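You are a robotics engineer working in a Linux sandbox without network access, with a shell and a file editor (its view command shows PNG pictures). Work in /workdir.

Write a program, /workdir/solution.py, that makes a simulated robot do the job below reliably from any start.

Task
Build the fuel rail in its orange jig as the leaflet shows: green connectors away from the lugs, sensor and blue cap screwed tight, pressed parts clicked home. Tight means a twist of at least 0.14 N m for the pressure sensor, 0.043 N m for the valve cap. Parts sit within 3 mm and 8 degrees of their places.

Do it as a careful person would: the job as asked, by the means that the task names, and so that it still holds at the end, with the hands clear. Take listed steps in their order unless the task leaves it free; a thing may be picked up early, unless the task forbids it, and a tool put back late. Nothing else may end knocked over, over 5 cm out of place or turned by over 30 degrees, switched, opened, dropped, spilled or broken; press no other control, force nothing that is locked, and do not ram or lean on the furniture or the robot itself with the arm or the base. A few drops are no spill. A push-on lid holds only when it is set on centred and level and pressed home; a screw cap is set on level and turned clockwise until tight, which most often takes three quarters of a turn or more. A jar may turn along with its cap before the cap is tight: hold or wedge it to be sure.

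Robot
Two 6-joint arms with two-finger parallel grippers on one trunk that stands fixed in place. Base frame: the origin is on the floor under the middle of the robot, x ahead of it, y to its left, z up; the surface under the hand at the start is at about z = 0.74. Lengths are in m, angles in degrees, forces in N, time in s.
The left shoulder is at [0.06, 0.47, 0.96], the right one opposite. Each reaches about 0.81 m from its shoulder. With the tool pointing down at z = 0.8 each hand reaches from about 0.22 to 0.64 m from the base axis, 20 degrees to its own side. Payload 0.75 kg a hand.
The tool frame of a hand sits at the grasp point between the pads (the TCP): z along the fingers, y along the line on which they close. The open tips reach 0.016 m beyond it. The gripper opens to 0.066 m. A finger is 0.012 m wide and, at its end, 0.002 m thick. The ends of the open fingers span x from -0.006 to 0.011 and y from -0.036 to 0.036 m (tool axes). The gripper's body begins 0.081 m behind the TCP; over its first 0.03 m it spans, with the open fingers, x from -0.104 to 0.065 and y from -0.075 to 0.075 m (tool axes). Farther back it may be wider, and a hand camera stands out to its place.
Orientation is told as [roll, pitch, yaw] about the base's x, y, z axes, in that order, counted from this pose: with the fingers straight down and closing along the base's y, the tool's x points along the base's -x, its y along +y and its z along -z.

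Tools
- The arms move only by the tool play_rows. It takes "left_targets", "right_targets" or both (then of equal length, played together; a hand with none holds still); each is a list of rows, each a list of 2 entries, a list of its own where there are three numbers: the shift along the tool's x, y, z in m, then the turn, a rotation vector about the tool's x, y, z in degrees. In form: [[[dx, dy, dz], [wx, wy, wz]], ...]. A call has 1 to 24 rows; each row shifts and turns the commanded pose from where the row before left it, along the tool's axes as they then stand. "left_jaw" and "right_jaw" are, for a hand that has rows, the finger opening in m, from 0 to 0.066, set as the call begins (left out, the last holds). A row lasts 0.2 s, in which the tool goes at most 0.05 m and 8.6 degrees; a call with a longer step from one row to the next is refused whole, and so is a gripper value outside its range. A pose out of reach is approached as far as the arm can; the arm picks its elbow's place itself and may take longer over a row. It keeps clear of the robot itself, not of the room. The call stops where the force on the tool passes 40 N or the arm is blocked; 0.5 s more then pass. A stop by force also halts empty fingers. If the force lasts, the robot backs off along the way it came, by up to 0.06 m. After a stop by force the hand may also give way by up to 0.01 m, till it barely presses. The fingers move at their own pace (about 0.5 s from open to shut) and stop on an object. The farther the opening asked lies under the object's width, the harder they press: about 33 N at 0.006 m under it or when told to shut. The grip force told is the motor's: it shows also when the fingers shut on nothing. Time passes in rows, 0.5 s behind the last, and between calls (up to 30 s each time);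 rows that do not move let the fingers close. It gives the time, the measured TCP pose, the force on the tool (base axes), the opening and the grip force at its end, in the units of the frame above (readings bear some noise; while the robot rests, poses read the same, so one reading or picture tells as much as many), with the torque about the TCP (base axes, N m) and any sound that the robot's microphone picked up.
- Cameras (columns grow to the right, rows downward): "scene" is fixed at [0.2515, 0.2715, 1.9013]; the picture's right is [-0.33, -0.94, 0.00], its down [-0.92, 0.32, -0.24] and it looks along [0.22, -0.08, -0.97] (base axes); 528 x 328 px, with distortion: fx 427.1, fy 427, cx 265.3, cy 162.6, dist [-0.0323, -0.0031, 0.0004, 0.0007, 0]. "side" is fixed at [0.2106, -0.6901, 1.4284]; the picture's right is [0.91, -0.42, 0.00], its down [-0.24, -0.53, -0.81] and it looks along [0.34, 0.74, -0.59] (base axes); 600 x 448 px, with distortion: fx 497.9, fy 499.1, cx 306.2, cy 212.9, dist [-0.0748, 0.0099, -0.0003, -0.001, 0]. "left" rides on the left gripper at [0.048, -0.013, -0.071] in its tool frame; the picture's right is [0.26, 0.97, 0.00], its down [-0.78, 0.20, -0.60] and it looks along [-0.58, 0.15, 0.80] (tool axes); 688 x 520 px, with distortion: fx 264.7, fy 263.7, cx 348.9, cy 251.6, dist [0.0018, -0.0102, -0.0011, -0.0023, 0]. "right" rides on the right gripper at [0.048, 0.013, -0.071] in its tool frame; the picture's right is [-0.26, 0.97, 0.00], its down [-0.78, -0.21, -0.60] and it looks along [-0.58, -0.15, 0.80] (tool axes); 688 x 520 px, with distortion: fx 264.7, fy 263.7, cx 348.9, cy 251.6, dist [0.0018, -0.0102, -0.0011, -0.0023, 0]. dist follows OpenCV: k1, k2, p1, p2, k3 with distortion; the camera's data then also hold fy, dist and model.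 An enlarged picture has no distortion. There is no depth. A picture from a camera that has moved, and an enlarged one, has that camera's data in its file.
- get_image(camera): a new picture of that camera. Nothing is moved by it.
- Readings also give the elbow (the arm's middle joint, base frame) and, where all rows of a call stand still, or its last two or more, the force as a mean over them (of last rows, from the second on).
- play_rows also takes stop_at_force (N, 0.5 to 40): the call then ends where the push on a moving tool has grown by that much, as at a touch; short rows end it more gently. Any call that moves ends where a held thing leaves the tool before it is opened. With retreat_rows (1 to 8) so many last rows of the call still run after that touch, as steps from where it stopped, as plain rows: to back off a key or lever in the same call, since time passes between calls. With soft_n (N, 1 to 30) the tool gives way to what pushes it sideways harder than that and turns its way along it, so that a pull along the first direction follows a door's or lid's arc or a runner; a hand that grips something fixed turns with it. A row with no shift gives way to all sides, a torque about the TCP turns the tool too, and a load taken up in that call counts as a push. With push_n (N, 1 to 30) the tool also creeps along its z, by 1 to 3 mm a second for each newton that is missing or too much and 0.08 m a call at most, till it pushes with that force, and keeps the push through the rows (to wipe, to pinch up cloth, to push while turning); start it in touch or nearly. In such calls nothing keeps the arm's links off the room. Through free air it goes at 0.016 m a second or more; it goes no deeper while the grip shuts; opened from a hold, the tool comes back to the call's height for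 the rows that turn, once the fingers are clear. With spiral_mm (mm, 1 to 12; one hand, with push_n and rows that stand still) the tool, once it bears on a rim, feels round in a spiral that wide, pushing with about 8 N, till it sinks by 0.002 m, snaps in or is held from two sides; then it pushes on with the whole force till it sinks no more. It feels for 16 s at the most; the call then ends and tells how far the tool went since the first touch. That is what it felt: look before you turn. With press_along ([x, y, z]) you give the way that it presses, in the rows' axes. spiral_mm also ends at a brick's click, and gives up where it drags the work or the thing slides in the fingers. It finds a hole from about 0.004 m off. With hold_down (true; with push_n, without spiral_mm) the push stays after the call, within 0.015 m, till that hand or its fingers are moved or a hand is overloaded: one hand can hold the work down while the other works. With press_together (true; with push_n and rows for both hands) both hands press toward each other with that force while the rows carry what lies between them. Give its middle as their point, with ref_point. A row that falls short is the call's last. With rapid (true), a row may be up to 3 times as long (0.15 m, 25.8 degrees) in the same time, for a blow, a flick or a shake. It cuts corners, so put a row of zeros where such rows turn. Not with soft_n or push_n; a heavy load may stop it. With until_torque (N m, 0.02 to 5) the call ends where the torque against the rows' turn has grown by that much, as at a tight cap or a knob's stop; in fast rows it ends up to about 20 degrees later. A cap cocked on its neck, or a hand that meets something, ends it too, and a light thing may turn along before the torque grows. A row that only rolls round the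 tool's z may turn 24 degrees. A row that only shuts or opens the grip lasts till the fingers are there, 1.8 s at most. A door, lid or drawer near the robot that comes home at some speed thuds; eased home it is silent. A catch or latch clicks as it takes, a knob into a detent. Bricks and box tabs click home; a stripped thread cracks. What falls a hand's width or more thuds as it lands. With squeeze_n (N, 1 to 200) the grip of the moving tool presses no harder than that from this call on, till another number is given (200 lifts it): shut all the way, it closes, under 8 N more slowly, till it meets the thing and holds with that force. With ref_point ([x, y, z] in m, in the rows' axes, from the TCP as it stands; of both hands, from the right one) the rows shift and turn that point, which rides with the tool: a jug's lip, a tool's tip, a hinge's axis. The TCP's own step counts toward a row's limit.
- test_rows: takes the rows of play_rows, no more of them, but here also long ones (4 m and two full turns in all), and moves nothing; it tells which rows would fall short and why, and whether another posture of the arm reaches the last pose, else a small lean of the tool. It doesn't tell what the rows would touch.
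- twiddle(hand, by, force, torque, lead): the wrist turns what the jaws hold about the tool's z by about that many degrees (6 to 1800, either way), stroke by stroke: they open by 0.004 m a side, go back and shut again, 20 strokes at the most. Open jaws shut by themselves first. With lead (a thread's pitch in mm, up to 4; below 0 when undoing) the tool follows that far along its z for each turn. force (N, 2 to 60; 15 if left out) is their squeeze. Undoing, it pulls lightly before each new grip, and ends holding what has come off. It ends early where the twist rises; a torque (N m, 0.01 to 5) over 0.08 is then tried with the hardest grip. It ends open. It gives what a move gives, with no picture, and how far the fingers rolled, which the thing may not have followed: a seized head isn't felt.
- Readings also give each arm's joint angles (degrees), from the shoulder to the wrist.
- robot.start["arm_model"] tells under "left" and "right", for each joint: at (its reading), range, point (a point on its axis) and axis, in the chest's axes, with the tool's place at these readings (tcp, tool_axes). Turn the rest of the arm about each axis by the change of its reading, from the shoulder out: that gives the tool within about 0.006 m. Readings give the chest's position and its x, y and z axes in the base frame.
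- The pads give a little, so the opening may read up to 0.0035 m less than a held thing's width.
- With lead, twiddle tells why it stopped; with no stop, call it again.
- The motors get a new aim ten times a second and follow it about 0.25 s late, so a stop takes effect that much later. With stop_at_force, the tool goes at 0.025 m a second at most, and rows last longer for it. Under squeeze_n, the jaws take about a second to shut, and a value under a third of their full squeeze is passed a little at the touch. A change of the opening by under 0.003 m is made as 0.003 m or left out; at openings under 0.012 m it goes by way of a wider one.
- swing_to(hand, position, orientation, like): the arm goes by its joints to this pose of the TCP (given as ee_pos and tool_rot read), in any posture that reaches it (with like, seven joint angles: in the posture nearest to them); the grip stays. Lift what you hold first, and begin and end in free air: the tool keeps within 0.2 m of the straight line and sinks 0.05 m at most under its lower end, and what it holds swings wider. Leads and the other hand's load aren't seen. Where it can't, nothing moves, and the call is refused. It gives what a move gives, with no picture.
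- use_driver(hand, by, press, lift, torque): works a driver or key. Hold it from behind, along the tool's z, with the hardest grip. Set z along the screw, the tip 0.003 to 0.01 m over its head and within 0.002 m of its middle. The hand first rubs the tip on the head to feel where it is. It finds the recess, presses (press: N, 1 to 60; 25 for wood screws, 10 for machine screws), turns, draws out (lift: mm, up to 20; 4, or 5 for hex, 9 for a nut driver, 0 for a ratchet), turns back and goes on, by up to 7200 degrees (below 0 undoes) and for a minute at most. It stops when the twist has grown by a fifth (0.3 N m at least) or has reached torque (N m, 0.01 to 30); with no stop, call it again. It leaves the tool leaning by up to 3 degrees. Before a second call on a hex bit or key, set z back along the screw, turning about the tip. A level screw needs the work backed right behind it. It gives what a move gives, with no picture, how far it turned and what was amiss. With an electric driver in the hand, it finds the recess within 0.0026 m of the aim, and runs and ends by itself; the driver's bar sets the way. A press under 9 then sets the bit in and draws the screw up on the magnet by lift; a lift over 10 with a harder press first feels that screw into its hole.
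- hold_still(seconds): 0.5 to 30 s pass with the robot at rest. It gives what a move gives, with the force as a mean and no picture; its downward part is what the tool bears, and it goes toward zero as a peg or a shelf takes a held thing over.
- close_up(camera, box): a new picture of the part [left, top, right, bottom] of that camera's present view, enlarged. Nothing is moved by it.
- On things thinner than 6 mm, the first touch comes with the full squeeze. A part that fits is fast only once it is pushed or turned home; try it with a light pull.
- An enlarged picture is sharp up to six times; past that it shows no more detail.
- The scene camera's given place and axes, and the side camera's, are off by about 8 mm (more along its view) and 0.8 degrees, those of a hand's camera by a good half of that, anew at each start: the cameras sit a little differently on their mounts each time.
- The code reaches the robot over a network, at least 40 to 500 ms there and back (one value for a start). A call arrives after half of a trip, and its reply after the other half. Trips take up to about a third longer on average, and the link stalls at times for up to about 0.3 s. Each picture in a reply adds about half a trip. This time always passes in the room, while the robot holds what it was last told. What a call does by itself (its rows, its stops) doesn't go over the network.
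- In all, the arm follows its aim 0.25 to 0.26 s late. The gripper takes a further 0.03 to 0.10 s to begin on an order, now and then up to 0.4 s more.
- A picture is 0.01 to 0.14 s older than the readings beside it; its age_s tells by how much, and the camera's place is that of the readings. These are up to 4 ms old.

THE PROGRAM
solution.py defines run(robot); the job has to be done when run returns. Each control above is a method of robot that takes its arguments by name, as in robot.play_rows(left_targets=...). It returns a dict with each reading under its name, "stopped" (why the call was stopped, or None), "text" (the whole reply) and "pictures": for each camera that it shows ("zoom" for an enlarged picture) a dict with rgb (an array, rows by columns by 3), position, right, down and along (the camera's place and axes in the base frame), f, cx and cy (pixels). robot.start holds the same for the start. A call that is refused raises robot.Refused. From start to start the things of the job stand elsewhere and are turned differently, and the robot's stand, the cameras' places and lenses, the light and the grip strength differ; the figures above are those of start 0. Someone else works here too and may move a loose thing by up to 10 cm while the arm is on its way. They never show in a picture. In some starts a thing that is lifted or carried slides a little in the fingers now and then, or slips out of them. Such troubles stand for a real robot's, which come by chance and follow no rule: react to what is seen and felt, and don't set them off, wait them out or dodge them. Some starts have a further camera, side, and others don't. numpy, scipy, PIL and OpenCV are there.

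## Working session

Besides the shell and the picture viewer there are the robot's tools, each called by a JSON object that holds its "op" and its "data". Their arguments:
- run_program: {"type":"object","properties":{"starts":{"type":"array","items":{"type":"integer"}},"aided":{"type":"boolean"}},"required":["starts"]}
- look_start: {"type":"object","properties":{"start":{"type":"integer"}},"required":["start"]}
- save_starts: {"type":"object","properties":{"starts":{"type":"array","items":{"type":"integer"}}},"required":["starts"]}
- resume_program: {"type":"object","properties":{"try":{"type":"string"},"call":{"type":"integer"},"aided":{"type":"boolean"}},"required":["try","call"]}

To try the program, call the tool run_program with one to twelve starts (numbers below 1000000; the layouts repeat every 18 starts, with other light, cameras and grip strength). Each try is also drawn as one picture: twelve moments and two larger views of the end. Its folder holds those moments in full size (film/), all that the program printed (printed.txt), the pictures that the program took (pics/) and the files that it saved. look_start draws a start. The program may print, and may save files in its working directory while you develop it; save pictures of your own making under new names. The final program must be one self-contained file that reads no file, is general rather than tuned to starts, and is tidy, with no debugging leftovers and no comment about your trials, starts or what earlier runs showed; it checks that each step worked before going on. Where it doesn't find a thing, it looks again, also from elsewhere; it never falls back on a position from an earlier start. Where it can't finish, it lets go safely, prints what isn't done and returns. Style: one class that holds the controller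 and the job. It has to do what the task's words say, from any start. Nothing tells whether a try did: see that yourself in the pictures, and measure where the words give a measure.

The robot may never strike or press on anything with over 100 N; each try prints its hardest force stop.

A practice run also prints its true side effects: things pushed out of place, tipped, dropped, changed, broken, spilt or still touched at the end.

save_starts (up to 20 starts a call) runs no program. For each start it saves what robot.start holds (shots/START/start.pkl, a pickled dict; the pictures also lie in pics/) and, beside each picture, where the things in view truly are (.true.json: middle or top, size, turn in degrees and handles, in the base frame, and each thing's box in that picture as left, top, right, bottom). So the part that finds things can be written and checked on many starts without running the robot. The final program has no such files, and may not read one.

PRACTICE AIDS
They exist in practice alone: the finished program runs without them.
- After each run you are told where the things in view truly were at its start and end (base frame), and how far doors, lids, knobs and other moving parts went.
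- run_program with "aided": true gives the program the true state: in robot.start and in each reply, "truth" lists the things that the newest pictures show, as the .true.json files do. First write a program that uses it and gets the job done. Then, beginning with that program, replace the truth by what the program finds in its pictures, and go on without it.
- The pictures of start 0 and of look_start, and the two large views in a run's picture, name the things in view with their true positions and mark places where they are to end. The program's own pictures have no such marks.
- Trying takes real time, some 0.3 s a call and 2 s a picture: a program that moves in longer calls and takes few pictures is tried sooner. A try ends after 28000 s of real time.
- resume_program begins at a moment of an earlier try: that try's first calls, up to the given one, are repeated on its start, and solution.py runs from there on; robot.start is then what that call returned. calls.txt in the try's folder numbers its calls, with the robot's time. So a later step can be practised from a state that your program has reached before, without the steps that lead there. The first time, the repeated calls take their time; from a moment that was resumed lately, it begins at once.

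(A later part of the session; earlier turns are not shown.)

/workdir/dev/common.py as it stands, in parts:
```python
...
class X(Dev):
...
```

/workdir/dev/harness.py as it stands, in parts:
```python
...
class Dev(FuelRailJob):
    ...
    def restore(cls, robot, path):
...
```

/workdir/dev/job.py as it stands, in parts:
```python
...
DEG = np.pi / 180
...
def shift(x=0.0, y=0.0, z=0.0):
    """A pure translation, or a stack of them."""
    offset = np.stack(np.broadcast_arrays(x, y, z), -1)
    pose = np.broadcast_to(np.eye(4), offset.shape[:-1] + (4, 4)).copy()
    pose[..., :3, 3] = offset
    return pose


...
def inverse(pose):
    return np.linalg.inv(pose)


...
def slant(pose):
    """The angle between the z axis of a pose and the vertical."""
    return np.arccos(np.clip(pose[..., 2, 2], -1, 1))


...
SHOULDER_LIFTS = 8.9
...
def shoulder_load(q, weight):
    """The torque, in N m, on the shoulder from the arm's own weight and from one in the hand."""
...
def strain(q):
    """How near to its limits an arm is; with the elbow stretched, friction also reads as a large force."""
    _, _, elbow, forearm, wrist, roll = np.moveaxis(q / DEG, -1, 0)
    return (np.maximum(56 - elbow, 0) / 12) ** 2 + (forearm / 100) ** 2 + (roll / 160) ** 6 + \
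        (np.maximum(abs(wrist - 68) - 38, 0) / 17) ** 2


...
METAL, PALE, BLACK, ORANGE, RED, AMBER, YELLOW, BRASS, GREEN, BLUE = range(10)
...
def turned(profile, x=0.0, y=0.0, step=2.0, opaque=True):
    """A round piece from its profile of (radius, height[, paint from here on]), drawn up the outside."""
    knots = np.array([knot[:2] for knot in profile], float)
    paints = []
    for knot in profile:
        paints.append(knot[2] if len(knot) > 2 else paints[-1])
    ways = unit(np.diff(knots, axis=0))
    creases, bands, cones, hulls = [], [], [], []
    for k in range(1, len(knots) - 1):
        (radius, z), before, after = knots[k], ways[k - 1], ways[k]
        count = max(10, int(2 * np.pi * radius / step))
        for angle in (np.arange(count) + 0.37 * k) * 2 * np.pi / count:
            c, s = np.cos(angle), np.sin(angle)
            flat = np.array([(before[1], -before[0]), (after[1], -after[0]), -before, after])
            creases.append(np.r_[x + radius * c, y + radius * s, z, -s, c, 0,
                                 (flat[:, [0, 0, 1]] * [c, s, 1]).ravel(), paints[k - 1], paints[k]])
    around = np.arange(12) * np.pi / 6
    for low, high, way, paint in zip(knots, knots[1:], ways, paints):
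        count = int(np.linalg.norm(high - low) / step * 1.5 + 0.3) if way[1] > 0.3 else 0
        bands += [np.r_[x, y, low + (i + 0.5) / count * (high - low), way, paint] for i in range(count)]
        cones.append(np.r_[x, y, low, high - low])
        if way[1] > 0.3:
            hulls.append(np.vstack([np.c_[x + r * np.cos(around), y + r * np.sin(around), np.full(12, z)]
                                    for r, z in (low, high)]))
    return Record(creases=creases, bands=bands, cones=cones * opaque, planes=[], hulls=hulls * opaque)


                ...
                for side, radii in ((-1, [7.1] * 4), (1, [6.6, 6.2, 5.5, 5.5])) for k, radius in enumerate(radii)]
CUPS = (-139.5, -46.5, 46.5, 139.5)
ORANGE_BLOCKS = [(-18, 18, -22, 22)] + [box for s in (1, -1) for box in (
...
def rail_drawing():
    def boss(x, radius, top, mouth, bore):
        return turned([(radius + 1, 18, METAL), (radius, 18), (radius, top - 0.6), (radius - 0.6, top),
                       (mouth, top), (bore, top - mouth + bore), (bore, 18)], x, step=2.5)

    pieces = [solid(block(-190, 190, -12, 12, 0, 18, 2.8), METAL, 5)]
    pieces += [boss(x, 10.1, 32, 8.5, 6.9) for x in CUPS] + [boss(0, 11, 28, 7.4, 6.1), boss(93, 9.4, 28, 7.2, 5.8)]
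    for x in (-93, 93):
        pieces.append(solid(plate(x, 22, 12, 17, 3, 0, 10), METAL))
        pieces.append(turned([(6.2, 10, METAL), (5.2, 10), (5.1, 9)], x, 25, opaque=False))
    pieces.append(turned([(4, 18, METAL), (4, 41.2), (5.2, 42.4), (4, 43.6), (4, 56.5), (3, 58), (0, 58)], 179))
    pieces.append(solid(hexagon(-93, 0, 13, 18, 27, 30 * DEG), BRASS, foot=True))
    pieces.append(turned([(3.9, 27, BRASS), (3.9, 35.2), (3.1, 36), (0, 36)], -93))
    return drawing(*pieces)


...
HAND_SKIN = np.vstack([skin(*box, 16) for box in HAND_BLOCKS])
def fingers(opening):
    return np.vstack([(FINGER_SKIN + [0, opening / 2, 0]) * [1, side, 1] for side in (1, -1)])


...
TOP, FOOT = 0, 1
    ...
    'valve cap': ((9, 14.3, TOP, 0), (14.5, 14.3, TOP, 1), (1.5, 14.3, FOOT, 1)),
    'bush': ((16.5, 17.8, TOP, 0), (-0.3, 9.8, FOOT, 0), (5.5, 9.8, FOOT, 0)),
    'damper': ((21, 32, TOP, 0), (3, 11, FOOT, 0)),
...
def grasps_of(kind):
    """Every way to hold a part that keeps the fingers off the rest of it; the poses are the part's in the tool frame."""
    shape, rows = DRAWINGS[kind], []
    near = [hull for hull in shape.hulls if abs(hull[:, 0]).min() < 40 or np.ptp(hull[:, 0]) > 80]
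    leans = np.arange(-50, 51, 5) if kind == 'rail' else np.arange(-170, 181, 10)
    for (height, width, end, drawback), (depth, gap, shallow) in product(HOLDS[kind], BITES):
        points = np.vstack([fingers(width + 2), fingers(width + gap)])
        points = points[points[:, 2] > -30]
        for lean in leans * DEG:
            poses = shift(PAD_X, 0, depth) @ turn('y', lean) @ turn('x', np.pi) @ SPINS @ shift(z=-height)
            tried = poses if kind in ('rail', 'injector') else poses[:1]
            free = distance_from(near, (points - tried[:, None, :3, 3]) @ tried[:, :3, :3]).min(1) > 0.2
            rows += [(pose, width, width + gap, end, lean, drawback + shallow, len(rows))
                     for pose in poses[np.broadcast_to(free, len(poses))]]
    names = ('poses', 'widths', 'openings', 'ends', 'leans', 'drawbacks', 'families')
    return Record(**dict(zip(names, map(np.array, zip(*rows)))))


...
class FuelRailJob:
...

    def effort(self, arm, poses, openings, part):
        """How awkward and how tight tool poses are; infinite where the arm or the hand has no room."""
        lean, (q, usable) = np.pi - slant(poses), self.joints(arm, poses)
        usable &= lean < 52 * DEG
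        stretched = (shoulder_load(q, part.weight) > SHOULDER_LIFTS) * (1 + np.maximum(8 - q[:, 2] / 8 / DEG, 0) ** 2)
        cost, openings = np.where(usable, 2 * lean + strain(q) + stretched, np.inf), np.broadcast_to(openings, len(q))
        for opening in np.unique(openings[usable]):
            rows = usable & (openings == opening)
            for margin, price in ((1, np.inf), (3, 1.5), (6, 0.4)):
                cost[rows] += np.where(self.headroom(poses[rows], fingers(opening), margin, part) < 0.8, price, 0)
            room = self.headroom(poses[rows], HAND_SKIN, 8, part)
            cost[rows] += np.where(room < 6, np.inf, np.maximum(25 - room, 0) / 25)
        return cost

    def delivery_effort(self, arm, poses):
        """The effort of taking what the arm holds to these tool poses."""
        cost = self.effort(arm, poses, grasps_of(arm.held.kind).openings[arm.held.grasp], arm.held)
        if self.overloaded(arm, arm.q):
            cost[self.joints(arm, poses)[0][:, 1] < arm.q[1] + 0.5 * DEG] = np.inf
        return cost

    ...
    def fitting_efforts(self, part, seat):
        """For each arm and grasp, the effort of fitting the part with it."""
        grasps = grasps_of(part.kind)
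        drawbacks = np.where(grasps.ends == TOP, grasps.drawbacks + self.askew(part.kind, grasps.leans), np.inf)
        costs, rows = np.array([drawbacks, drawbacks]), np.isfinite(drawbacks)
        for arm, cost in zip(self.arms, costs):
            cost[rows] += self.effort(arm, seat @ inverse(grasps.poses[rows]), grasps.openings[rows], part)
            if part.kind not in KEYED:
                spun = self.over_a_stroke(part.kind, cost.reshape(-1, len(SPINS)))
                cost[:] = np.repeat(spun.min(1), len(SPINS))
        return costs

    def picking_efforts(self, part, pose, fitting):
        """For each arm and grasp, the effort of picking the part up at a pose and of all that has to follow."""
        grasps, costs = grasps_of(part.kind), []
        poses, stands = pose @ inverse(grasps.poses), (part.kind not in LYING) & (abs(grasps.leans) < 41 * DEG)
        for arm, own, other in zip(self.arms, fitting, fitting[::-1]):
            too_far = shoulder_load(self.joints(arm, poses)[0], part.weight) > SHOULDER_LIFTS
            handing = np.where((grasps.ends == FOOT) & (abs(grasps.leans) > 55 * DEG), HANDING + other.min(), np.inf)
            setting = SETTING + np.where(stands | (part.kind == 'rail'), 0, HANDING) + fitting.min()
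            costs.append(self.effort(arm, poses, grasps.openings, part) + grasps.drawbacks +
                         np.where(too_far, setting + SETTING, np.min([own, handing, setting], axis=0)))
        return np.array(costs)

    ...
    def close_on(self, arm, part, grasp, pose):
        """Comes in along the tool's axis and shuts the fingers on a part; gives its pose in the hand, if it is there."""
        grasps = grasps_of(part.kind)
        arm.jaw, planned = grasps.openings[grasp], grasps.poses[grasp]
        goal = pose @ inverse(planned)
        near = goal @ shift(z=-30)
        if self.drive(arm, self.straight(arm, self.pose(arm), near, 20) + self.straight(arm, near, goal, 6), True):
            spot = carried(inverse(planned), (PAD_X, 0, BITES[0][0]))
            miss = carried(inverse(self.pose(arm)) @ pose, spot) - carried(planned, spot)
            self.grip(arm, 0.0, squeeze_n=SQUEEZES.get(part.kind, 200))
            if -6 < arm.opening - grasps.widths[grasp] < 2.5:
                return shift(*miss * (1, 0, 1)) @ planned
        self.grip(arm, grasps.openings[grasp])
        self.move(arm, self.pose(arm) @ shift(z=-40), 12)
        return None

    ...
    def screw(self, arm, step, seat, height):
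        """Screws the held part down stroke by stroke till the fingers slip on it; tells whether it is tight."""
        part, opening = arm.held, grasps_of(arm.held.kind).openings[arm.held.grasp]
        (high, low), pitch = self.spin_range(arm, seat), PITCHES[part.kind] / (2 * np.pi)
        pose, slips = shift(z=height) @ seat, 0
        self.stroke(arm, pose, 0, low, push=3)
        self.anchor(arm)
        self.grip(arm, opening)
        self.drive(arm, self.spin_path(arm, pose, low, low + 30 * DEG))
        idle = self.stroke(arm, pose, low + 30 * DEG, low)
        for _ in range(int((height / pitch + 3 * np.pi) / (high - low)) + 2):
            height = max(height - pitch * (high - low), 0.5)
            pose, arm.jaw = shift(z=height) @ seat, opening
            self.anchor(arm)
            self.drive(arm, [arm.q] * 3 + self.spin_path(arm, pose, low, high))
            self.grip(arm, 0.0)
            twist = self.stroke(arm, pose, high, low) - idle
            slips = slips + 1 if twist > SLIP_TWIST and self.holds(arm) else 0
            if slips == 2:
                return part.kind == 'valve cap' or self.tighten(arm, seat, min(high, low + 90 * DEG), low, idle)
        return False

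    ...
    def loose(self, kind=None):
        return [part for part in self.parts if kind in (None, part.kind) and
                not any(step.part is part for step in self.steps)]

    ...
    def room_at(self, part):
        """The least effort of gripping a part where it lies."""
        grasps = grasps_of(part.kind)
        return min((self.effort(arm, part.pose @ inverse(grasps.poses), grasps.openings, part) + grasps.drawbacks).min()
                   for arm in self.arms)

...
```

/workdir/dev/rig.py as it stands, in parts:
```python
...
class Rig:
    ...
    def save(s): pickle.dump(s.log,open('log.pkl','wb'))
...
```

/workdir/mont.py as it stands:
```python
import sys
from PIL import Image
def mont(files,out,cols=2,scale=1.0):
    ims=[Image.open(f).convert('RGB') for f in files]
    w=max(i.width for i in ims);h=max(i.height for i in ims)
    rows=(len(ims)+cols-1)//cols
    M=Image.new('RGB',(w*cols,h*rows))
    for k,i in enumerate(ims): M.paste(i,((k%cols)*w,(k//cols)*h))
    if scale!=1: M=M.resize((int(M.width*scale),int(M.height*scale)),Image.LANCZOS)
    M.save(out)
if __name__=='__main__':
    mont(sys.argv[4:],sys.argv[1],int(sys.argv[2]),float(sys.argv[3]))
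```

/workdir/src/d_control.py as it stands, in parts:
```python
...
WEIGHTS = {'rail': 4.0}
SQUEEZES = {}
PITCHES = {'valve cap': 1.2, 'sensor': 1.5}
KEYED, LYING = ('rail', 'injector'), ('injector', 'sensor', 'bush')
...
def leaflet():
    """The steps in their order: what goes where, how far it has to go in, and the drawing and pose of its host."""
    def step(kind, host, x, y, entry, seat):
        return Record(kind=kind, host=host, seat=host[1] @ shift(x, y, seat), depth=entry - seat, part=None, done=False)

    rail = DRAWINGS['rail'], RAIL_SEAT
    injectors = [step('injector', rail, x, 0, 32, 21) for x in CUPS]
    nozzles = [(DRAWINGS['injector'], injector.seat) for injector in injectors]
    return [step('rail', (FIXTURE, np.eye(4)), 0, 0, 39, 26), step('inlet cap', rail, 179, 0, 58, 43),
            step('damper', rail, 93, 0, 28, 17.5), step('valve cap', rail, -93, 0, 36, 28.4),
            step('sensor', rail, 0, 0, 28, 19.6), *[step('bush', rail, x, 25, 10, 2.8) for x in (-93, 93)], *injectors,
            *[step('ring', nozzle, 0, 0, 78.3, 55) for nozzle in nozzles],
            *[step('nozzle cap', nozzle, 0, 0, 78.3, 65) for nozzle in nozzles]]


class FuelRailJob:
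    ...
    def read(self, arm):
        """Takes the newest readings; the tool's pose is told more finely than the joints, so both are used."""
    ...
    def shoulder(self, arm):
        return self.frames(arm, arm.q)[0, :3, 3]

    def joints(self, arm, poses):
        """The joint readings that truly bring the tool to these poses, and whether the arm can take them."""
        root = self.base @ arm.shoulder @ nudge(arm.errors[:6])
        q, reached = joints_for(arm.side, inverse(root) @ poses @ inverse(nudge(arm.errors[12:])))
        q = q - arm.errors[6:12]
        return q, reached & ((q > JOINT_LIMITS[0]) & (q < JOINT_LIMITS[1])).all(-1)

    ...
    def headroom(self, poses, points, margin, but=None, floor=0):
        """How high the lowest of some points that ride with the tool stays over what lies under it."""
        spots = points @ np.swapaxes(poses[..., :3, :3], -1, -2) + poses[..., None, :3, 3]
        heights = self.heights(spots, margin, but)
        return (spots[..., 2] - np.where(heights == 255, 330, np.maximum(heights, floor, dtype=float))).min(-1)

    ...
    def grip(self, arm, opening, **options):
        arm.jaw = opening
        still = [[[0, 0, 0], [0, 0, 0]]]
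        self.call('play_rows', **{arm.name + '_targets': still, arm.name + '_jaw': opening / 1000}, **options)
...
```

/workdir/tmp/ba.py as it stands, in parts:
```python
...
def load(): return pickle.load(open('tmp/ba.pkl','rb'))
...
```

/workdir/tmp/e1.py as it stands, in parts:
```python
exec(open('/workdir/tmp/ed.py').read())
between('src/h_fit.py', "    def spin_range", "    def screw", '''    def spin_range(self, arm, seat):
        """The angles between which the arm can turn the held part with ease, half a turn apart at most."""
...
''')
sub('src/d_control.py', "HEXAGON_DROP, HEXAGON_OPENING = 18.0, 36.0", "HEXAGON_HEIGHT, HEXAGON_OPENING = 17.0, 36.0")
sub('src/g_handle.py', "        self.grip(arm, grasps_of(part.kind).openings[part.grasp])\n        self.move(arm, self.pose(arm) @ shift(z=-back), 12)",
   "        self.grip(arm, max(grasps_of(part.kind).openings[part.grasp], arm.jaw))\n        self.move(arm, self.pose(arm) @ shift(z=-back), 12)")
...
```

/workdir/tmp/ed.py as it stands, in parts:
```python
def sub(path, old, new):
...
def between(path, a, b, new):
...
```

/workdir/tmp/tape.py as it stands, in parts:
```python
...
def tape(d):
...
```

View /workdir/runs/025_start0/s0483_pressed.png

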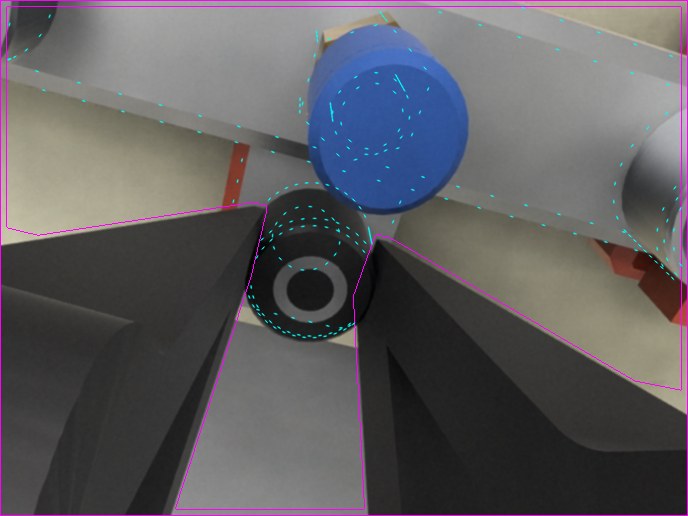

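```bash
cd /workdir; cat runs/027_start0/printed.txt | cut -c1-400 | head -40; cat src/c_vision.py
```

```text
Not done: bush, injector, injector, injector, injector, ring, ring, ring, ring, nozzle cap, nozzle cap, nozzle cap, nozzle cap.


# ---------------------------------------------------------------- seeing

PAINT_HUES = np.array([0, 0, 0, 40, 29, 60, 83, 75, 174, 238]) * DEG
PAINT_DEPTHS = np.array([1, 1, 1, 0.98, 1.25, 1.16, 1.3, 0.78, 0.75, 0.76])


def project(view, points):
    """Pixels of points that are given in the camera's frame."""
    return points[..., :2] / np.maximum(points[..., 2:], 2.0) * view.focal + view.centre


def rays(view, pixels):
    """The directions in the world that these pixels look along."""
    flat = (np.asarray(pixels) - view.centre) / view.focal
    return np.concatenate([flat, np.ones_like(flat[..., :1])], -1) @ view.pose[:3, :3].T


def on_level(view, pixels, height):
    """Where these pixels' rays meet a level."""
    way, eye = rays(view, pixels), view.pose[:3, 3]
    return eye + way * ((height - eye[2]) / np.minimum(way[..., 2:], -1e-3))


def fill(image, pixels, value):
    corners = cv2.convexHull(np.clip(pixels * 8, -1e6, 1e6).round().astype(np.int32))
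    cv2.fillConvexPoly(image, corners, value, shift=3)


def in_sight(view, points):
    """The pixels of points given in the camera's frame, and whether these are in the picture and past the fingers."""
    pixels = project(view, points)
    whole = np.clip(pixels.round(), 0, np.array(view.masked.shape[::-1]) - 1).astype(int)
    return pixels, (points[..., 2] > 20) & (view.masked[whole[..., 1], whole[..., 0]] == 0)


def tones_of(rgb, grey):
    """Log brightness and two log colour ratios, all zero for the table's grey."""
    logs = cv2.log(cv2.GaussianBlur(rgb.astype(np.float32), (0, 0), 0.8) * np.float32(128 / grey) + 8)
    mix = np.float32([[1 / 3, 1 / 3, 1 / 3, -np.log(136)], [1, -1, 0, 0], [0.5, 0.5, -1, 0]])
    return cv2.transform(logs, mix)


def likeness(tones, paint, width=12 * DEG):
    """How well tones agree with a paint, from 0 to 1."""
    light, a, b = np.moveaxis(tones, -1, 0)
    depth = np.hypot(a, b) + 1e-6
    agreement = (a * np.cos(PAINT_HUES[paint]) + b * np.sin(PAINT_HUES[paint])) / depth
    coloured = np.exp((agreement - 1) / width ** 2) * np.clip(depth / PAINT_DEPTHS[paint] / 0.3 - 1, 0, 1)
    plain = np.clip((0.5 - depth) / 0.2, 0, 1)
    return np.where(paint > BLACK, coloured, np.where(paint == BLACK, plain * np.clip(-light / 0.3 - 0.7, 0, 1), plain))


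def edges(view, shape, pose, blockers=()):
    """The edges of a drawing that the picture can show, where the (drawing, pose) blockers let it."""
    to_camera = inverse(view.pose) @ pose
    eye = inverse(to_camera)[:3, 3]
    rows = outline(shape, eye)
    rows = rows[in_sight(view, carried(to_camera, rows[:, :3]))[1]]
    rows = rows[~hidden(shape, rows[:, :3] + 0.25 * rows[:, 9:12], eye)]
    for other, other_pose in blockers:
        to_other = inverse(other_pose) @ pose
        points, other_eye = carried(to_other, rows[:, :3] + 0.8 * unit(eye - rows[:, :3])), carried(to_other, eye)
        near = np.linalg.norm(np.cross(other.middle - other_eye, unit(points - other_eye)), axis=1) < other.radius
        if near.any():
            near[near] = hidden(other, points[near], other_eye)
            rows = rows[~near]
    return rows


def trace(view, rows, pose):
    """Pixels of edge rows, the way across each, and how fast it moves that way with the drawing's pose."""
    to_camera = inverse(view.pose) @ pose
    rotation, points = to_camera[:3, :3], carried(to_camera, rows[:, :3])
    pixels = project(view, points)
    along = unit(project(view, points + 0.05 * rows[:, 3:6] @ rotation.T) - pixels)
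    across = along[:, ::-1] * [1, -1]
    way = ((project(view, points + 0.05 * rows[:, 6:9] @ rotation.T) - pixels) * across).sum(1)
    across *= np.where(way < 0, -1, 1)[:, None]
    pull = np.c_[across, -(across * points[:, :2]).sum(1) / points[:, 2]] * (view.focal / points[:, 2:]) @ rotation
    return pixels, across, np.c_[pull, np.cross(rows[:, :3], pull)]


def misses(view, rows, pixels, across, width):
    """How far the picture's edge lies from each drawn one, and how sure it is that there is one."""
    steps = np.arange(-int(3 * width) - 5, int(3 * width) + 6)
    profile = 0
    for aside in (-2, 0, 2):
        at = pixels[:, None] + across[:, None] * steps[:, None] + aside * across[:, None, ::-1] * [1, -1]
        profile = profile + cv2.remap(view.tones, at.astype(np.float32), None, cv2.INTER_LINEAR,
                                      borderMode=cv2.BORDER_REPLICATE) / 3
    tints = np.exp(profile[..., :1] * 0.5) * profile * [0, 0.7, 0.7] + np.exp(profile[..., :1] * 0.5) * [2, 0, 0]
    slope = np.linalg.norm(tints[:, 2:] - tints[:, :-2], axis=2)[:, 1:-1] / 2
    before, here, after = slope[:, :-2], slope[:, 1:-1], slope[:, 2:]
    peak = (here >= before) & (here > after)
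    offsets = steps[3:-3] + np.where(peak, 0.5 * (before - after) / np.minimum(before - 2 * here + after, -1e-9), 0)
    inner, outer = rows[:, 12:13].astype(int), rows[:, 13:14].astype(int)
    beyond = np.where(outer == BACKDROP, 1 - 0.8 * (inner > BLACK) * likeness(profile[:, 6:], inner),
                      0.1 + 0.9 * likeness(profile[:, 6:], outer))
    darker = np.where((inner == BLACK) & (outer == BACKDROP) & (profile[:, :-6, 0] > profile[:, 6:, 0]), 0.3, 1)
    strength = peak * here ** 2 / (here ** 2 + 0.018 ** 2) * (0.1 + 0.9 * likeness(profile[:, :-6], inner))
    weights = strength * beyond * darker * np.exp(-0.5 * (offsets / width) ** 2)
    total = weights.sum(1)
    return (weights * offsets).sum(1) / (total + 1e-9), total / (total + 0.15)


def refine(views, shape, pose, doubt, widths=(3, 2, 1.5, 1, 1), blockers=(), expected=None):
    """Moves a drawing onto its edges in the views; `doubt` is the covariance of the expected pose at its middle."""
    expected = pose if expected is None else expected
    to_middle = adjoint(shift(*-shape.middle))
    belief = to_middle.T @ np.linalg.inv(doubt) @ to_middle
    seen, evidence, support = [], np.zeros((6, 6)), [np.zeros(1)]
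    for k, width in enumerate(widths):
        if k % 3 == 0:
            seen = [(view, edges(view, shape, pose, blockers)) for view in views]
            seen = [(view, rows) for view, rows in seen if len(rows) > 5]
        evidence, pull, support = np.zeros((6, 6)), belief @ difference(pose, expected), [np.zeros(1)]
        for view, rows in seen:
            pixels, across, slopes = trace(view, rows, pose)
            offsets, sure = misses(view, rows, pixels, across, width)
            weighted = slopes.T * sure / (2 * width) ** 2
            evidence += weighted @ slopes
            pull += weighted @ offsets
            support.append(sure[rows[:, 12] != rows[:, 13]])
        pose = pose @ nudge(np.linalg.solve(evidence + belief, pull))
    support, stray = np.concatenate(support), difference(pose, expected)
    return Record(pose=pose, score=support.mean(), count=len(support), evidence=evidence,
                  stray=np.sqrt(stray @ belief @ stray))


def edge_distances(tones):
    """For eight directions, each pixel's distance to the nearest edge that is crossed in that direction."""
    gx, gy = cv2.Sobel(tones, -1, 1, 0), cv2.Sobel(tones, -1, 0, 1)
    best = ((gx * gx + gy * gy) * np.float32([1, 0.4, 0.4])).argmax(2)[..., None]
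    gx, gy = np.take_along_axis(gx, best, 2)[..., 0], np.take_along_axis(gy, best, 2)[..., 0]
    lines = cv2.Canny((gx * 1000).astype(np.int16), (gy * 1000).astype(np.int16), 110, 180, L2gradient=True) > 0
    direction = np.arctan2(gy, gx) * 8 / np.pi
    return np.float16([np.minimum(cv2.distanceTransform(np.uint8(~(lines & (abs((direction - k + 4) % 8 - 4) < 0.9))),
                                                        cv2.DIST_L2, 3), 99) for k in range(8)])


def direction_bins(across):
    return np.round(np.arctan2(across[:, 1], across[:, 0]) * 8 / np.pi).astype(int) % 8


def search(view, shape, pose, doubt, rng, blockers=()):
    """Finds a drawing that may lie many pixels off, by breeding the poses whose outline comes nearest to edges."""
    rows = edges(view, shape, pose, blockers)
    rows = rows[rows[:, 12] != rows[:, 13]]
    rows = rows[::max(1, len(rows) // 150)]
    if len(rows) < 20:
        return pose
    if not hasattr(view, 'distances'):
        view.distances = edge_distances(view.tones)
    pixels, across, _ = trace(view, rows, pose)
    root = adjoint(shift(*shape.middle)) @ np.linalg.cholesky(doubt)
    slopes = np.stack([project(view, carried(inverse(view.pose) @ pose @ nudge(1e-3 * step), rows[:, :3])) - pixels
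                       for step in root.T]) * 1e3
    reach = max(np.sqrt((slopes ** 2).sum((0, 2)).mean()), 4.0)
    bins, last = direction_bins(across), np.array(view.masked.shape[::-1]) - 1
    trials = rng.normal(size=(2000, 6))
    for cap in np.geomspace(min(reach, 25), 3, 3 + int(2 * np.log2(reach / 3))):
        at = np.clip(pixels + np.tensordot(trials, slopes, 1) + 0.5, 0, last).astype(int)
        cost = np.minimum(view.distances[bins, at[..., 1], at[..., 0]], cap).mean(1) / cap
        best = trials[np.argsort(cost + 0.002 * (trials ** 2).sum(1))[:40]]
        trials = np.vstack([best, best[rng.integers(0, 20, 500)] +
                            0.6 * rng.multivariate_normal(np.zeros(6), np.cov(best.T), 500)])
    return pose @ nudge(root @ trials[0])


def plan_view(view, image, height, corner, size, cell):
    """A picture redrawn from above as if all of it lay at one height, and which cells it shows."""
    x, y = np.meshgrid(corner[0] + cell * np.arange(size[0]), corner[1] + cell * np.arange(size[1]))
    points = carried(inverse(view.pose), np.stack([x, y, np.full(x.shape, height)], -1))
    pixels, shown = in_sight(view, points)
    return cv2.remap(image, pixels.astype(np.float32), None, cv2.INTER_LINEAR), shown


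def jig_guess(view):
    """The level pose at which the jig's blocks best cover what is orange in the picture, and how well."""
    cell, half = 4.0, 56
    corner = view.pose[:2, 3] - 640
    orange = np.float32(likeness(view.tones, ORANGE, 9 * DEG))
    orange, shown = plan_view(view, orange, 22.0, corner, (320, 320), cell)
    orange = cv2.GaussianBlur(np.float32(orange * shown), (0, 0), 1.5)
    best = Record(score=0.0, pose=None)
    for yaw in np.arange(0, 360, 4) * DEG:
        pattern = np.zeros((2 * half + 1, 2 * half + 1), np.float32)
        for box in ORANGE_BLOCKS + [(190, 200, -14, 14), (-200, -190, -14, 14)]:
            fill(pattern, carried(turn('z', yaw), block(*box, 0, 1))[:, :2] / cell + half, 1.0)
        _, score, _, at = cv2.minMaxLoc(cv2.matchTemplate(orange, pattern / pattern.sum(), cv2.TM_CCORR))
        if score > best.score:
            best = Record(score=score, pose=shift(*(corner + (np.array(at) + half) * cell)) @ turn('z', yaw))
    return best


def silhouette(view, things, lowest=-np.inf):
    """The pixels that (drawing, pose) things cover, leaving out their pieces below some height."""
    covered = np.zeros(view.masked.shape, np.uint8)
    for shape, pose in things:
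        to_camera = inverse(view.pose) @ pose
        for hull in shape.hulls:
            corners = carried(to_camera, hull)
            if hull[:, 2].max() > lowest and corners[:, 2].min() > 5:
                fill(covered, project(view, corners), 1)
    return covered


def square(size):
    return np.ones((size, size), np.uint8)


def patches(view, paint, things, pixel_size):
    """Middles and areas of the patches of a paint that known things don't explain; bare metal shows by its edges."""
    known = silhouette(view, things) | silhouette(view, [(FIXTURE, np.eye(4))], 12) | view.masked
    if paint == METAL:
        known = cv2.dilate(known, square(9))
        for pixel in trace(view, edges(view, FIXTURE, np.eye(4)), np.eye(4))[0]:
            cv2.circle(known, pixel.round().astype(int), int(6 / pixel_size), 1, -1)
        lines, doubled = np.float32((view.distances == 0) & (known == 0)), np.arange(8) * np.pi / 4
        weights = np.float32([np.ones(8), np.cos(doubled), np.sin(doubled)])
        total, cos, sin = [cv2.GaussianBlur(layer, (0, 0), 11 / pixel_size) for layer in np.tensordot(weights, lines, 1)]
        rounded = (total - np.hypot(cos, sin)) / pixel_size
        peaks = (rounded == cv2.dilate(rounded, square(int(30 / pixel_size)))) & (rounded > 0.03)
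        return [(at[::-1], 2000 * rounded[tuple(at)]) for at in np.argwhere(peaks)]
    marked = np.uint8((likeness(view.tones, paint, 9 * DEG) > 0.5) & (cv2.dilate(known, square(3)) == 0))
    marked = cv2.morphologyEx(cv2.morphologyEx(marked, cv2.MORPH_CLOSE, square(3)), cv2.MORPH_OPEN, square(3))
    _, _, stats, middles = cv2.connectedComponentsWithStats(marked)
    return list(zip(middles[1:], stats[1:, cv2.CC_STAT_AREA] * pixel_size ** 2))


def resting_turns(kind):
    """The turns in which a part of this kind may be found."""
    step = min(30.0, 500 / DRAWINGS[kind].radius)
    return [turn('z', yaw * DEG) @ turn('y', tilt * DEG) @ turn('z', spin * DEG) for tilt, spin in MARKS[kind][3]
            for yaw in (np.arange(0, 360, step) if tilt % 180 or kind == 'rail' else [0])]


def slide(view, shape, pose, reach):
    """Shifts a drawing across the picture to where its outline is nearest to edges; gives the misfit too."""
    depth = carried(inverse(view.pose) @ pose, shape.middle)[2]
    rows = edges(view, shape, pose)
    rows = rows[rows[:, 12] != rows[:, 13]]
    rows = rows[::max(1, len(rows) // 100)]
    if len(rows) < 15:
        return 1.0, pose
    pixels, across, _ = trace(view, rows, pose)
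    scale, steps = view.focal / depth, np.arange(-reach, reach + 0.1, 1.0)
    offsets = np.stack(np.meshgrid(steps, steps), -1).reshape(-1, 2)
    at = np.clip(pixels + scale * offsets[:, None] + 0.5, 0, np.array(view.masked.shape[::-1]) - 1).astype(int)
    misfit = np.minimum(view.distances[direction_bins(across), at[..., 1], at[..., 0]] / (2.5 * scale), 1).mean(1)
    middle = carried(pose, shape.middle)
    moved = on_level(view, project(view, carried(inverse(view.pose), middle)) + scale * offsets[misfit.argmin()],
                     middle[2])
    return misfit.min(), shift(*(moved - middle)) @ pose


def agreement(views, shape, pose, blockers):
    """The share of a drawing's outline that the views bear out, and how many whole views of it they amount to."""
    shares, weights = [0.0], [1e-6]
    for view in views:
        rows = edges(view, shape, pose, blockers)
        rows = rows[rows[:, 12] != rows[:, 13]]
        if len(rows) > 10:
            pixels, across, _ = trace(view, rows, pose)
            column, row = pixels.round().astype(int).T
            near = np.clip(2.5 - view.distances[direction_bins(across), row, column], 0, 1)
            shares.append((misses(view, rows, pixels, across, 1.0)[1] * (0.3 + 0.7 * near)).mean())
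            weights.append(showing(view, shape, pose))
    return np.average(shares, weights=weights), sum(weights)


def showing(view, shape, pose):
    """How much of a drawing is in a view."""
    return in_sight(view, carried(inverse(view.pose) @ pose, shape.corners))[1].mean()
```

View /workdir/runs/025_start0/f0469_56.png

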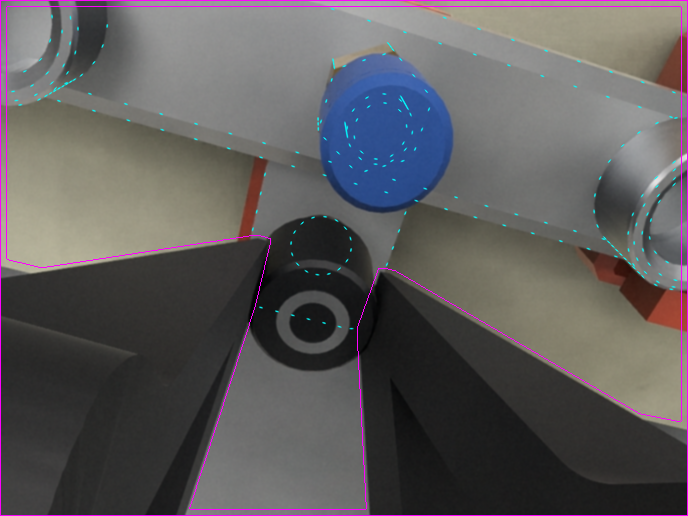

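```bash
cd /workdir; python3 mont.py tmp/m.png 3 0.66 runs/020_start0/f0176_15.png runs/021_start0/f0217_22.png runs/020_start0/f0196_16.png runs/020_start0/f0149_10.png runs/024_start0/f0306_38.png runs/025_start0/f0486_57.png; head -c 600 runs/027_start0/calls.txt; cat dev/rig.py | head -50
```

```text
1 1.0 s swing_to
2 2.1 s swing_to
3 7.4 s play_rows
4 9.5 s play_rows
5 10.6 s play_rows
6 10.9 s close_up
7 12.5 s play_rows
8 12.9 s close_up
9 14.4 s play_rows
10 14.8 s close_up
11 17.0 s play_rows
12 20.4 s play_rows
13 20.8 s close_up
14 24.9 s play_rows
15 28.2 s play_rows
16 28.6 s close_up
17 34.5 s play_rows
18 39.8 s play_rows
19 40.2 s close_up
20 45.1 s play_rows
21 49.6 s play_rows
22 49.9 s close_up
23 54.6 s play_rows
24 55.0 s close_up
25 57.9 s play_rows
26 58.2 s close_up
27 62.5 s play_rows
28 62.9 s close_up
29 67.2 s play_rows
30 67.6 s close_up
31 72.3 s play_rows
32 75.import sys,pickle,time
from kin import *
class Rig:
    def __init__(s,robot):
        s.robot=robot; s.r=robot.start; s.log=[]; s.cmd={h:readT(s.r,h) for h in SIDE}; s.n=0
    def call(s,name,tag='',**k):
        t=time.time()
        r=getattr(s.robot,name)(**k)
        if 'left_ee_pos' in r: s.r=r
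        s.n+=1
        s.log.append(dict(name=name,tag=tag,args=k,r=r,last={a:b for a,b in s.r.items() if a!='pictures'},cmd={h:v.copy() for h,v in s.cmd.items()},dt=time.time()-t))
        return r
    def save(s): pickle.dump(s.log,open('log.pkl','wb'))
    def swing(s,h,T,tag=''):
        q=ik(h,T)
        if q is None: print('unreach',tag); return None
        try:
            old=s.cmd[h]; s.cmd[h]=T.copy()
            return s.call('swing_to',tag,hand=h,position=list(map(float,T[:3,3])),orientation=list(map(float,R2rpy(T[:3,:3]))),like=list(map(float,np.insert(np.degrees(q),2,0))))
        except s.robot.Refused as e:
            s.cmd[h]=old; print('refused',tag,e); return None
    def rows(s,h,Ts,tag='',**k):
        rows=[]
        for T in Ts:
            D=inv(s.cmd[h])@T; rows.append([list(map(float,D[:3,3])),list(map(float,np.degrees(logR(D[:3,:3]))))]); s.cmd[h]=T.copy()
        return s.call('play_rows',tag,**{h+'_targets':rows},**k)
    def line(s,h,T,step=0.04,extra=0,tag='',**k):
        A=s.cmd[h];w=logR(A[:3,:3].T@T[:3,:3]);n=max(1,int(np.ceil(max(np.linalg.norm(T[:3,3]-A[:3,3])/step,np.degrees(np.linalg.norm(w))/8))))
        return s.rows(h,[T_(A[:3,:3]@rv(w*i/n),A[:3,3]+(T[:3,3]-A[:3,3])*i/n) for i in range(1,n+1)]+[T]*extra,tag,**k)
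    def pic(s,c,tag=''): return s.call('get_image',tag,camera=c)['pictures'][c]
    def zoom(s,c,uv,k,tag='',size=(688,520)):
        w,h=size[0]/k,size[1]/k
        x=min(max(uv[0]-w/2,0),size[0]-w);y=min(max(uv[1]-h/2,0),size[1]-h)
        return s.call('close_up',tag,camera=c,box=[x,y,x+w,y+h])['pictures']['zoom']
def pose(p,rpy): return T_(rpy2R(rpy),p)
CAM={'left':np.array([0.048,-0.013,-0.071]),'right':np.array([0.048,0.013,-0.071])}
def lookpose(h,P,dist,rpy,d=None):
    R=rpy2R(rpy)
    d=np.array([-0.2,0.05*-SIDE[h],0.98]) if d is None else np.array(d)
    d=d/np.linalg.norm(d)
    return T_(R,np.array(P)-R@(CAM[h]+d*dist))
def look(g,h,P,dist,rpy,zooms,tag):
    if g.swing(h,lookpose(h,P,dist,rpy),tag) is None: return
    p=g.pic(h,tag)
    for Q,k in zooms: g.zoom(h,proj(p,np.array(Q)),k,tag)
```

View /workdir/tmp/m.png

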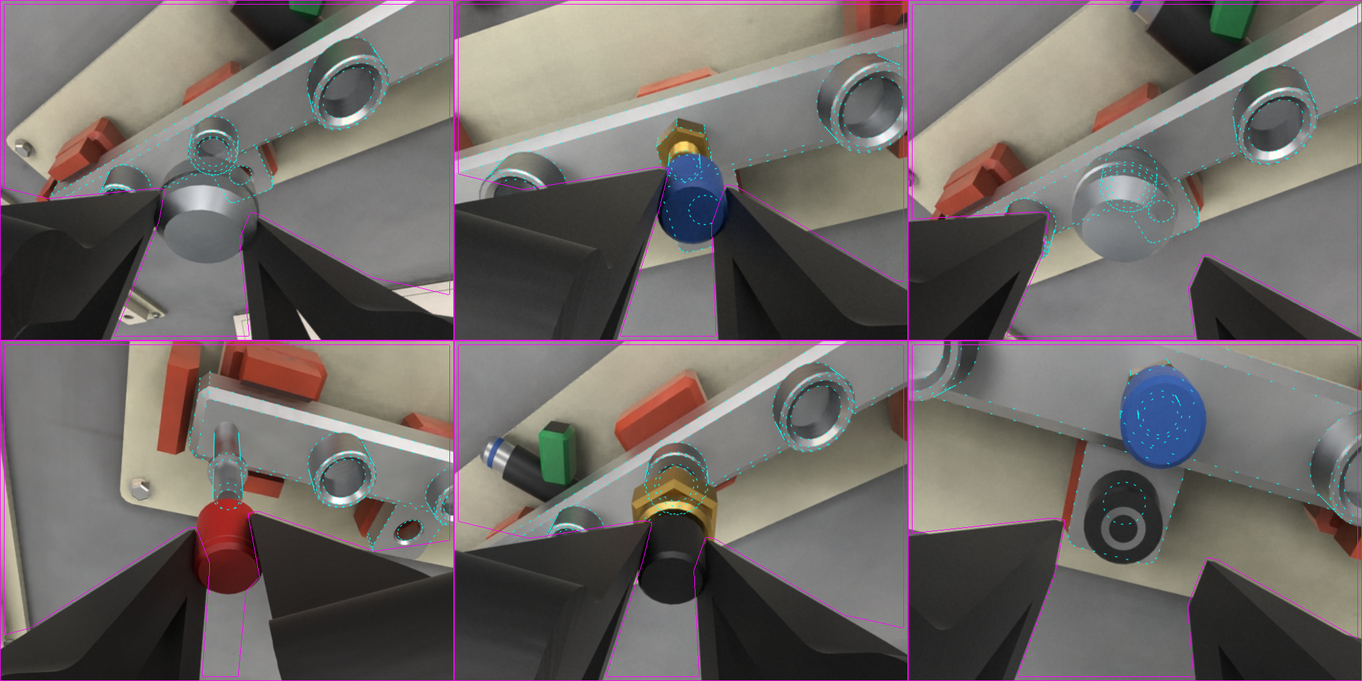

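```bash
cd /workdir; python3 - <<'E'
from PIL import Image
im=Image.open('runs/020_start0/f0149_10.png').crop((520,220,688,347)).resize((1008,762),Image.BICUBIC); im.save('tmp/a.png')
E
```

```text
(no output)
```

View /workdir/tmp/a.png

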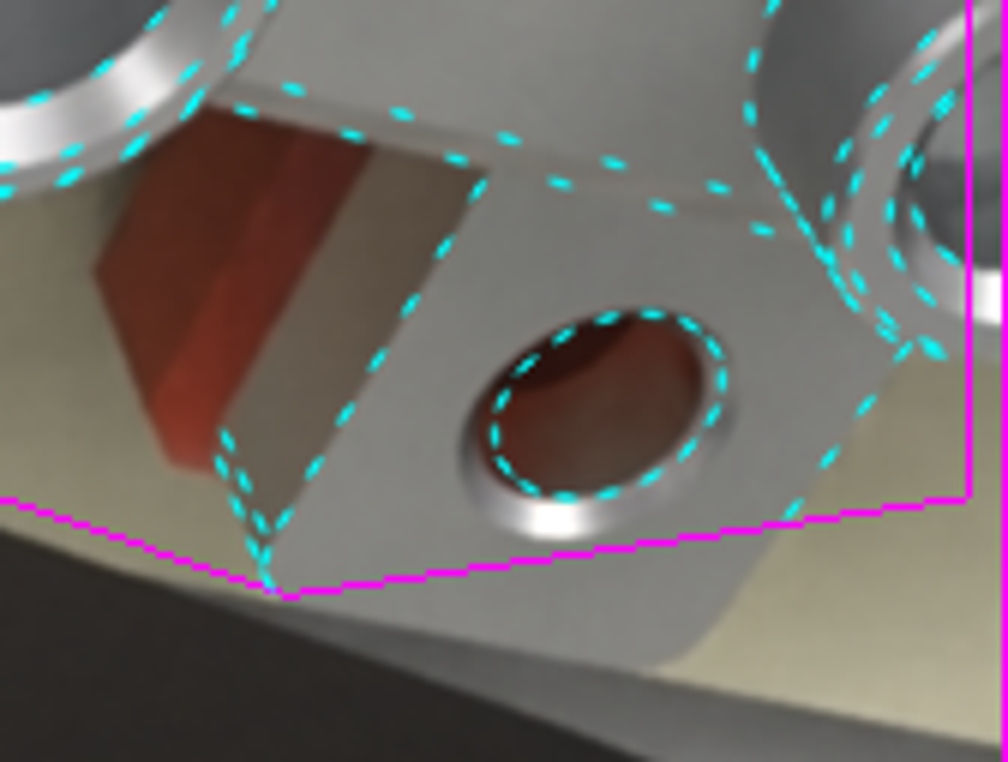

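```bash
cd /workdir; cat tmp/ed.py; cat > tmp/e2.py <<'E'
exec(open('/workdir/tmp/ed.py').read())
B,D,G,H='src/b_shapes.py','src/d_control.py','src/g_handle.py','src/h_fit.py'
sub(B,"pieces.append(turned([(6.2, 10, METAL), (5.2, 10), (5.1, 9)], x, 25, opaque=False))","pieces.append(turned([(7.2, 10, METAL), (6.2, 10), (5.2, 9), (5.2, 8)], x, LUG_HOLE, opaque=False))")
sub(B,"CUPS = (-139.5, -46.5, 46.5, 139.5)","CUPS, LUG_HOLE = (-139.5, -46.5, 46.5, 139.5), 26.0")
sub(B,"""        if way[1] > 0.3:
            hulls.append(np.vstack([np.c_[x + r * np.cos(around), y + r * np.sin(around), np.full(12, z)]
                                    for r, z in (low, high)]))
""","""        if way[1] > 0.3:
            rims = [np.c_[x + r * np.cos(around), y + r * np.sin(around), np.full(12, z)]
                    for r, z in np.linspace(low, high, 2 + int(abs(high - low)[0] / 1.5))]
            hulls += [np.vstack(pair) for pair in zip(rims, rims[1:])]
""")
sub(B,"'bush': ((16.5, 17.8, TOP, 0), (-0.3","'bush': ((16.5, 17.8, TOP, 0), (20.3, 17.8, TOP, 1), (-0.3")
sub(B,"rows += [(pose, width, width + gap, end,","rows += [(pose, (width, width + gap), width, width + gap, end,")
sub(B,"""    names = ('poses', 'widths', 'openings', 'ends', 'leans', 'drawbacks', 'families')""","""    names = ('poses', 'spans', 'widths', 'openings', 'ends', 'leans', 'drawbacks')""")
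sub(B,"drawback + shallow, len(rows))","drawback + shallow)")
sub(D,"depth=entry - seat, part=None, done=False)","depth=entry - seat,\n                      short=0.0, part=None, done=False)")
sub(D,"step('bush', rail, x, 25, 10, 2.8)","step('bush', rail, x, LUG_HOLE, 10, 2.8)")
sub(D,"SQUEEZES = {}\n","")
sub(G,"self.grip(arm, 0.0, squeeze_n=SQUEEZES.get(part.kind, 200))","self.grip(arm, 0.0)")
between(G,"    def effort(self","    def delivery_effort",'''    def effort(self, arm, poses, spans, part):
        """How awkward and how tight tool poses are, with the fingers shut and open as far as their spans tell."""
        lean, (q, usable) = np.pi - slant(poses), self.joints(arm, poses)
        usable &= lean < 52 * DEG
        stretched = (shoulder_load(q, part.weight) > SHOULDER_LIFTS) * (1 + np.maximum(8 - q[:, 2] / 8 / DEG, 0) ** 2)
        cost, spans = np.where(usable, 2 * lean + strain(q) + stretched, np.inf), np.broadcast_to(spans, (len(q), 2))
        for shut, wide in np.unique(spans[usable], axis=0):
            rows = (spans == (shut, wide)).all(1)
            for opening, margin, price in ((wide, 1, np.inf), (shut, 1, np.inf), (wide, 3, 1.5), (wide, 6, 0.4)):
                rows &= np.isfinite(cost)
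                cost[rows] += np.where(self.headroom(poses[rows], fingers(opening), margin, part) < 0.8, price, 0)
            room = self.headroom(poses[rows], HAND_SKIN, 8, part)
            cost[rows] += np.where(room < 6, np.inf, np.maximum(25 - room, 0) / 25)
        return cost

''')
sub(G,"grasps_of(arm.held.kind).openings[arm.held.grasp], arm.held)","grasps_of(arm.held.kind).spans[arm.held.grasp], arm.held)")
sub(G,"grasps.openings[rows], part)\n            if part.kind not in KEYED","grasps.spans[rows], part)\n            if part.kind not in KEYED")
sub(G,"costs.append(self.effort(arm, poses, grasps.openings, part)","costs.append(self.effort(arm, poses, grasps.spans, part)")
sub(H,"part.pose @ inverse(grasps.poses), grasps.openings, part)","part.pose @ inverse(grasps.poses), grasps.spans, part)")
E
python3 tmp/e2.py; grep -n "families" src/*.py; python3 build.py; cat > tmp/t1.py <<'E'
import sys; sys.path.insert(0,'/workdir/dev')
import os; os.chdir('/tmp')
src=open('/workdir/dev/job.py').read()+open('/workdir/dev/harness.py').read()+open('/workdir/dev/common.py').read()
exec(src)
class R: 
    n=0; clock=0; Refused=Exception
def offline(path, tape=None):
    r=R(); f=open(os.path.dirname(path)+'/tape.pkl','rb'); r.start=pickle.load(f)[2]
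    job=X.restore(r,path); return job
E
cat > tmp/t2.py <<'E'
exec(open('/workdir/tmp/t1.py').read())
job=offline('/workdir/runs/027_start0/state0535.pkl')
step=job.steps[6]; part=job.loose('bush')[0]; g=grasps_of('bush')
base0=job.base.copy()
print(inverse(base0)[:3,3], [np.linalg.norm((job.shoulder(a)-step.seat[:3,3])[:2]) for a in job.arms])
for dx,y in ((0,None),(0,93),(30,93),(-30,93),(0,50),(0,0),(0,150),(30,50)):
    if y is not None:
        J=inverse(base0); J[0,3]=490+dx; J[1,3]=y; job.base=inverse(J)
    D=[round(np.linalg.norm((job.shoulder(a)-step.seat[:3,3])[:2])) for a in job.arms]
    out=[]
    t=time.time()
    for h in (0,4,8,11,14,17,20,24):
        c=job.fitting_efforts(part,shift(z=h)@step.seat); i,k=np.unravel_index(c.argmin(),c.shape)
        out.append('%d:%.1f(%d)'%(h,c.min(),g.leans[k]/DEG))
    print(dx,y,D,' '.join(out),'%.1fs'%(time.time()-t))
E
python3 tmp/t2.py
```

```text
def sub(path, old, new):
    path='/workdir/'+path
    s=open(path).read()
    assert s.count(old)==1,(path,old,s.count(old))
    open(path,'w').write(s.replace(old,new))
def between(path, a, b, new):
    path='/workdir/'+path
    s=open(path).read()
    i=s.index(a); j=s.index(b,i+1) if b else len(s)
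    open(path,'w').write(s[:i]+new+s[j:])
[512.25  96.77 740.  ] [np.float64(661.2512674024855), np.float64(674.3794857271703)]
0 None [661, 674] 0:inf(-170) 4:inf(-170) 8:inf(-170) 11:inf(-170) 14:inf(-170) 17:12.2(-29) 20:10.5(29) 24:9.2(29) 0.1s
0 93 [649, 656] 0:inf(-170) 4:inf(-170) 8:inf(-170) 11:inf(-170) 14:10.0(29) 17:10.0(29) 20:8.9(29) 24:7.3(-20) 0.1s
30 93 [669, 678] 0:inf(-170) 4:inf(-170) 8:inf(-170) 11:inf(-170) 14:inf(-170) 17:inf(-170) 20:11.0(29) 24:9.9(-29) 0.1s
-30 93 [629, 634] 0:inf(-170) 4:inf(-170) 8:9.1(20) 11:6.6(20) 14:5.6(20) 17:5.7(20) 20:5.3(20) 24:4.3(20) 0.1s
0 50 [682, 627] 0:inf(-170) 4:inf(-170) 8:8.0(20) 11:5.5(20) 14:4.5(20) 17:4.6(20) 20:4.2(20) 24:4.0(20) 0.1s
0 0 [721, 595] 0:1.6(10) 4:1.6(10) 8:1.6(10) 11:1.6(10) 14:1.2(10) 17:1.2(10) 20:1.3(10) 24:1.3(10) 0.2s
0 150 [608, 696] 0:2.8(10) 4:2.8(10) 8:2.9(10) 11:2.9(10) 14:2.5(10) 17:2.6(10) 20:2.4(10) 24:2.4(10) 0.2s
30 50 [701, 650] 0:inf(-170) 4:inf(-170) 8:inf(-170) 11:inf(-170) 14:9.2(29) 17:9.2(29) 20:7.1(20) 24:6.1(20) 0.1s
```

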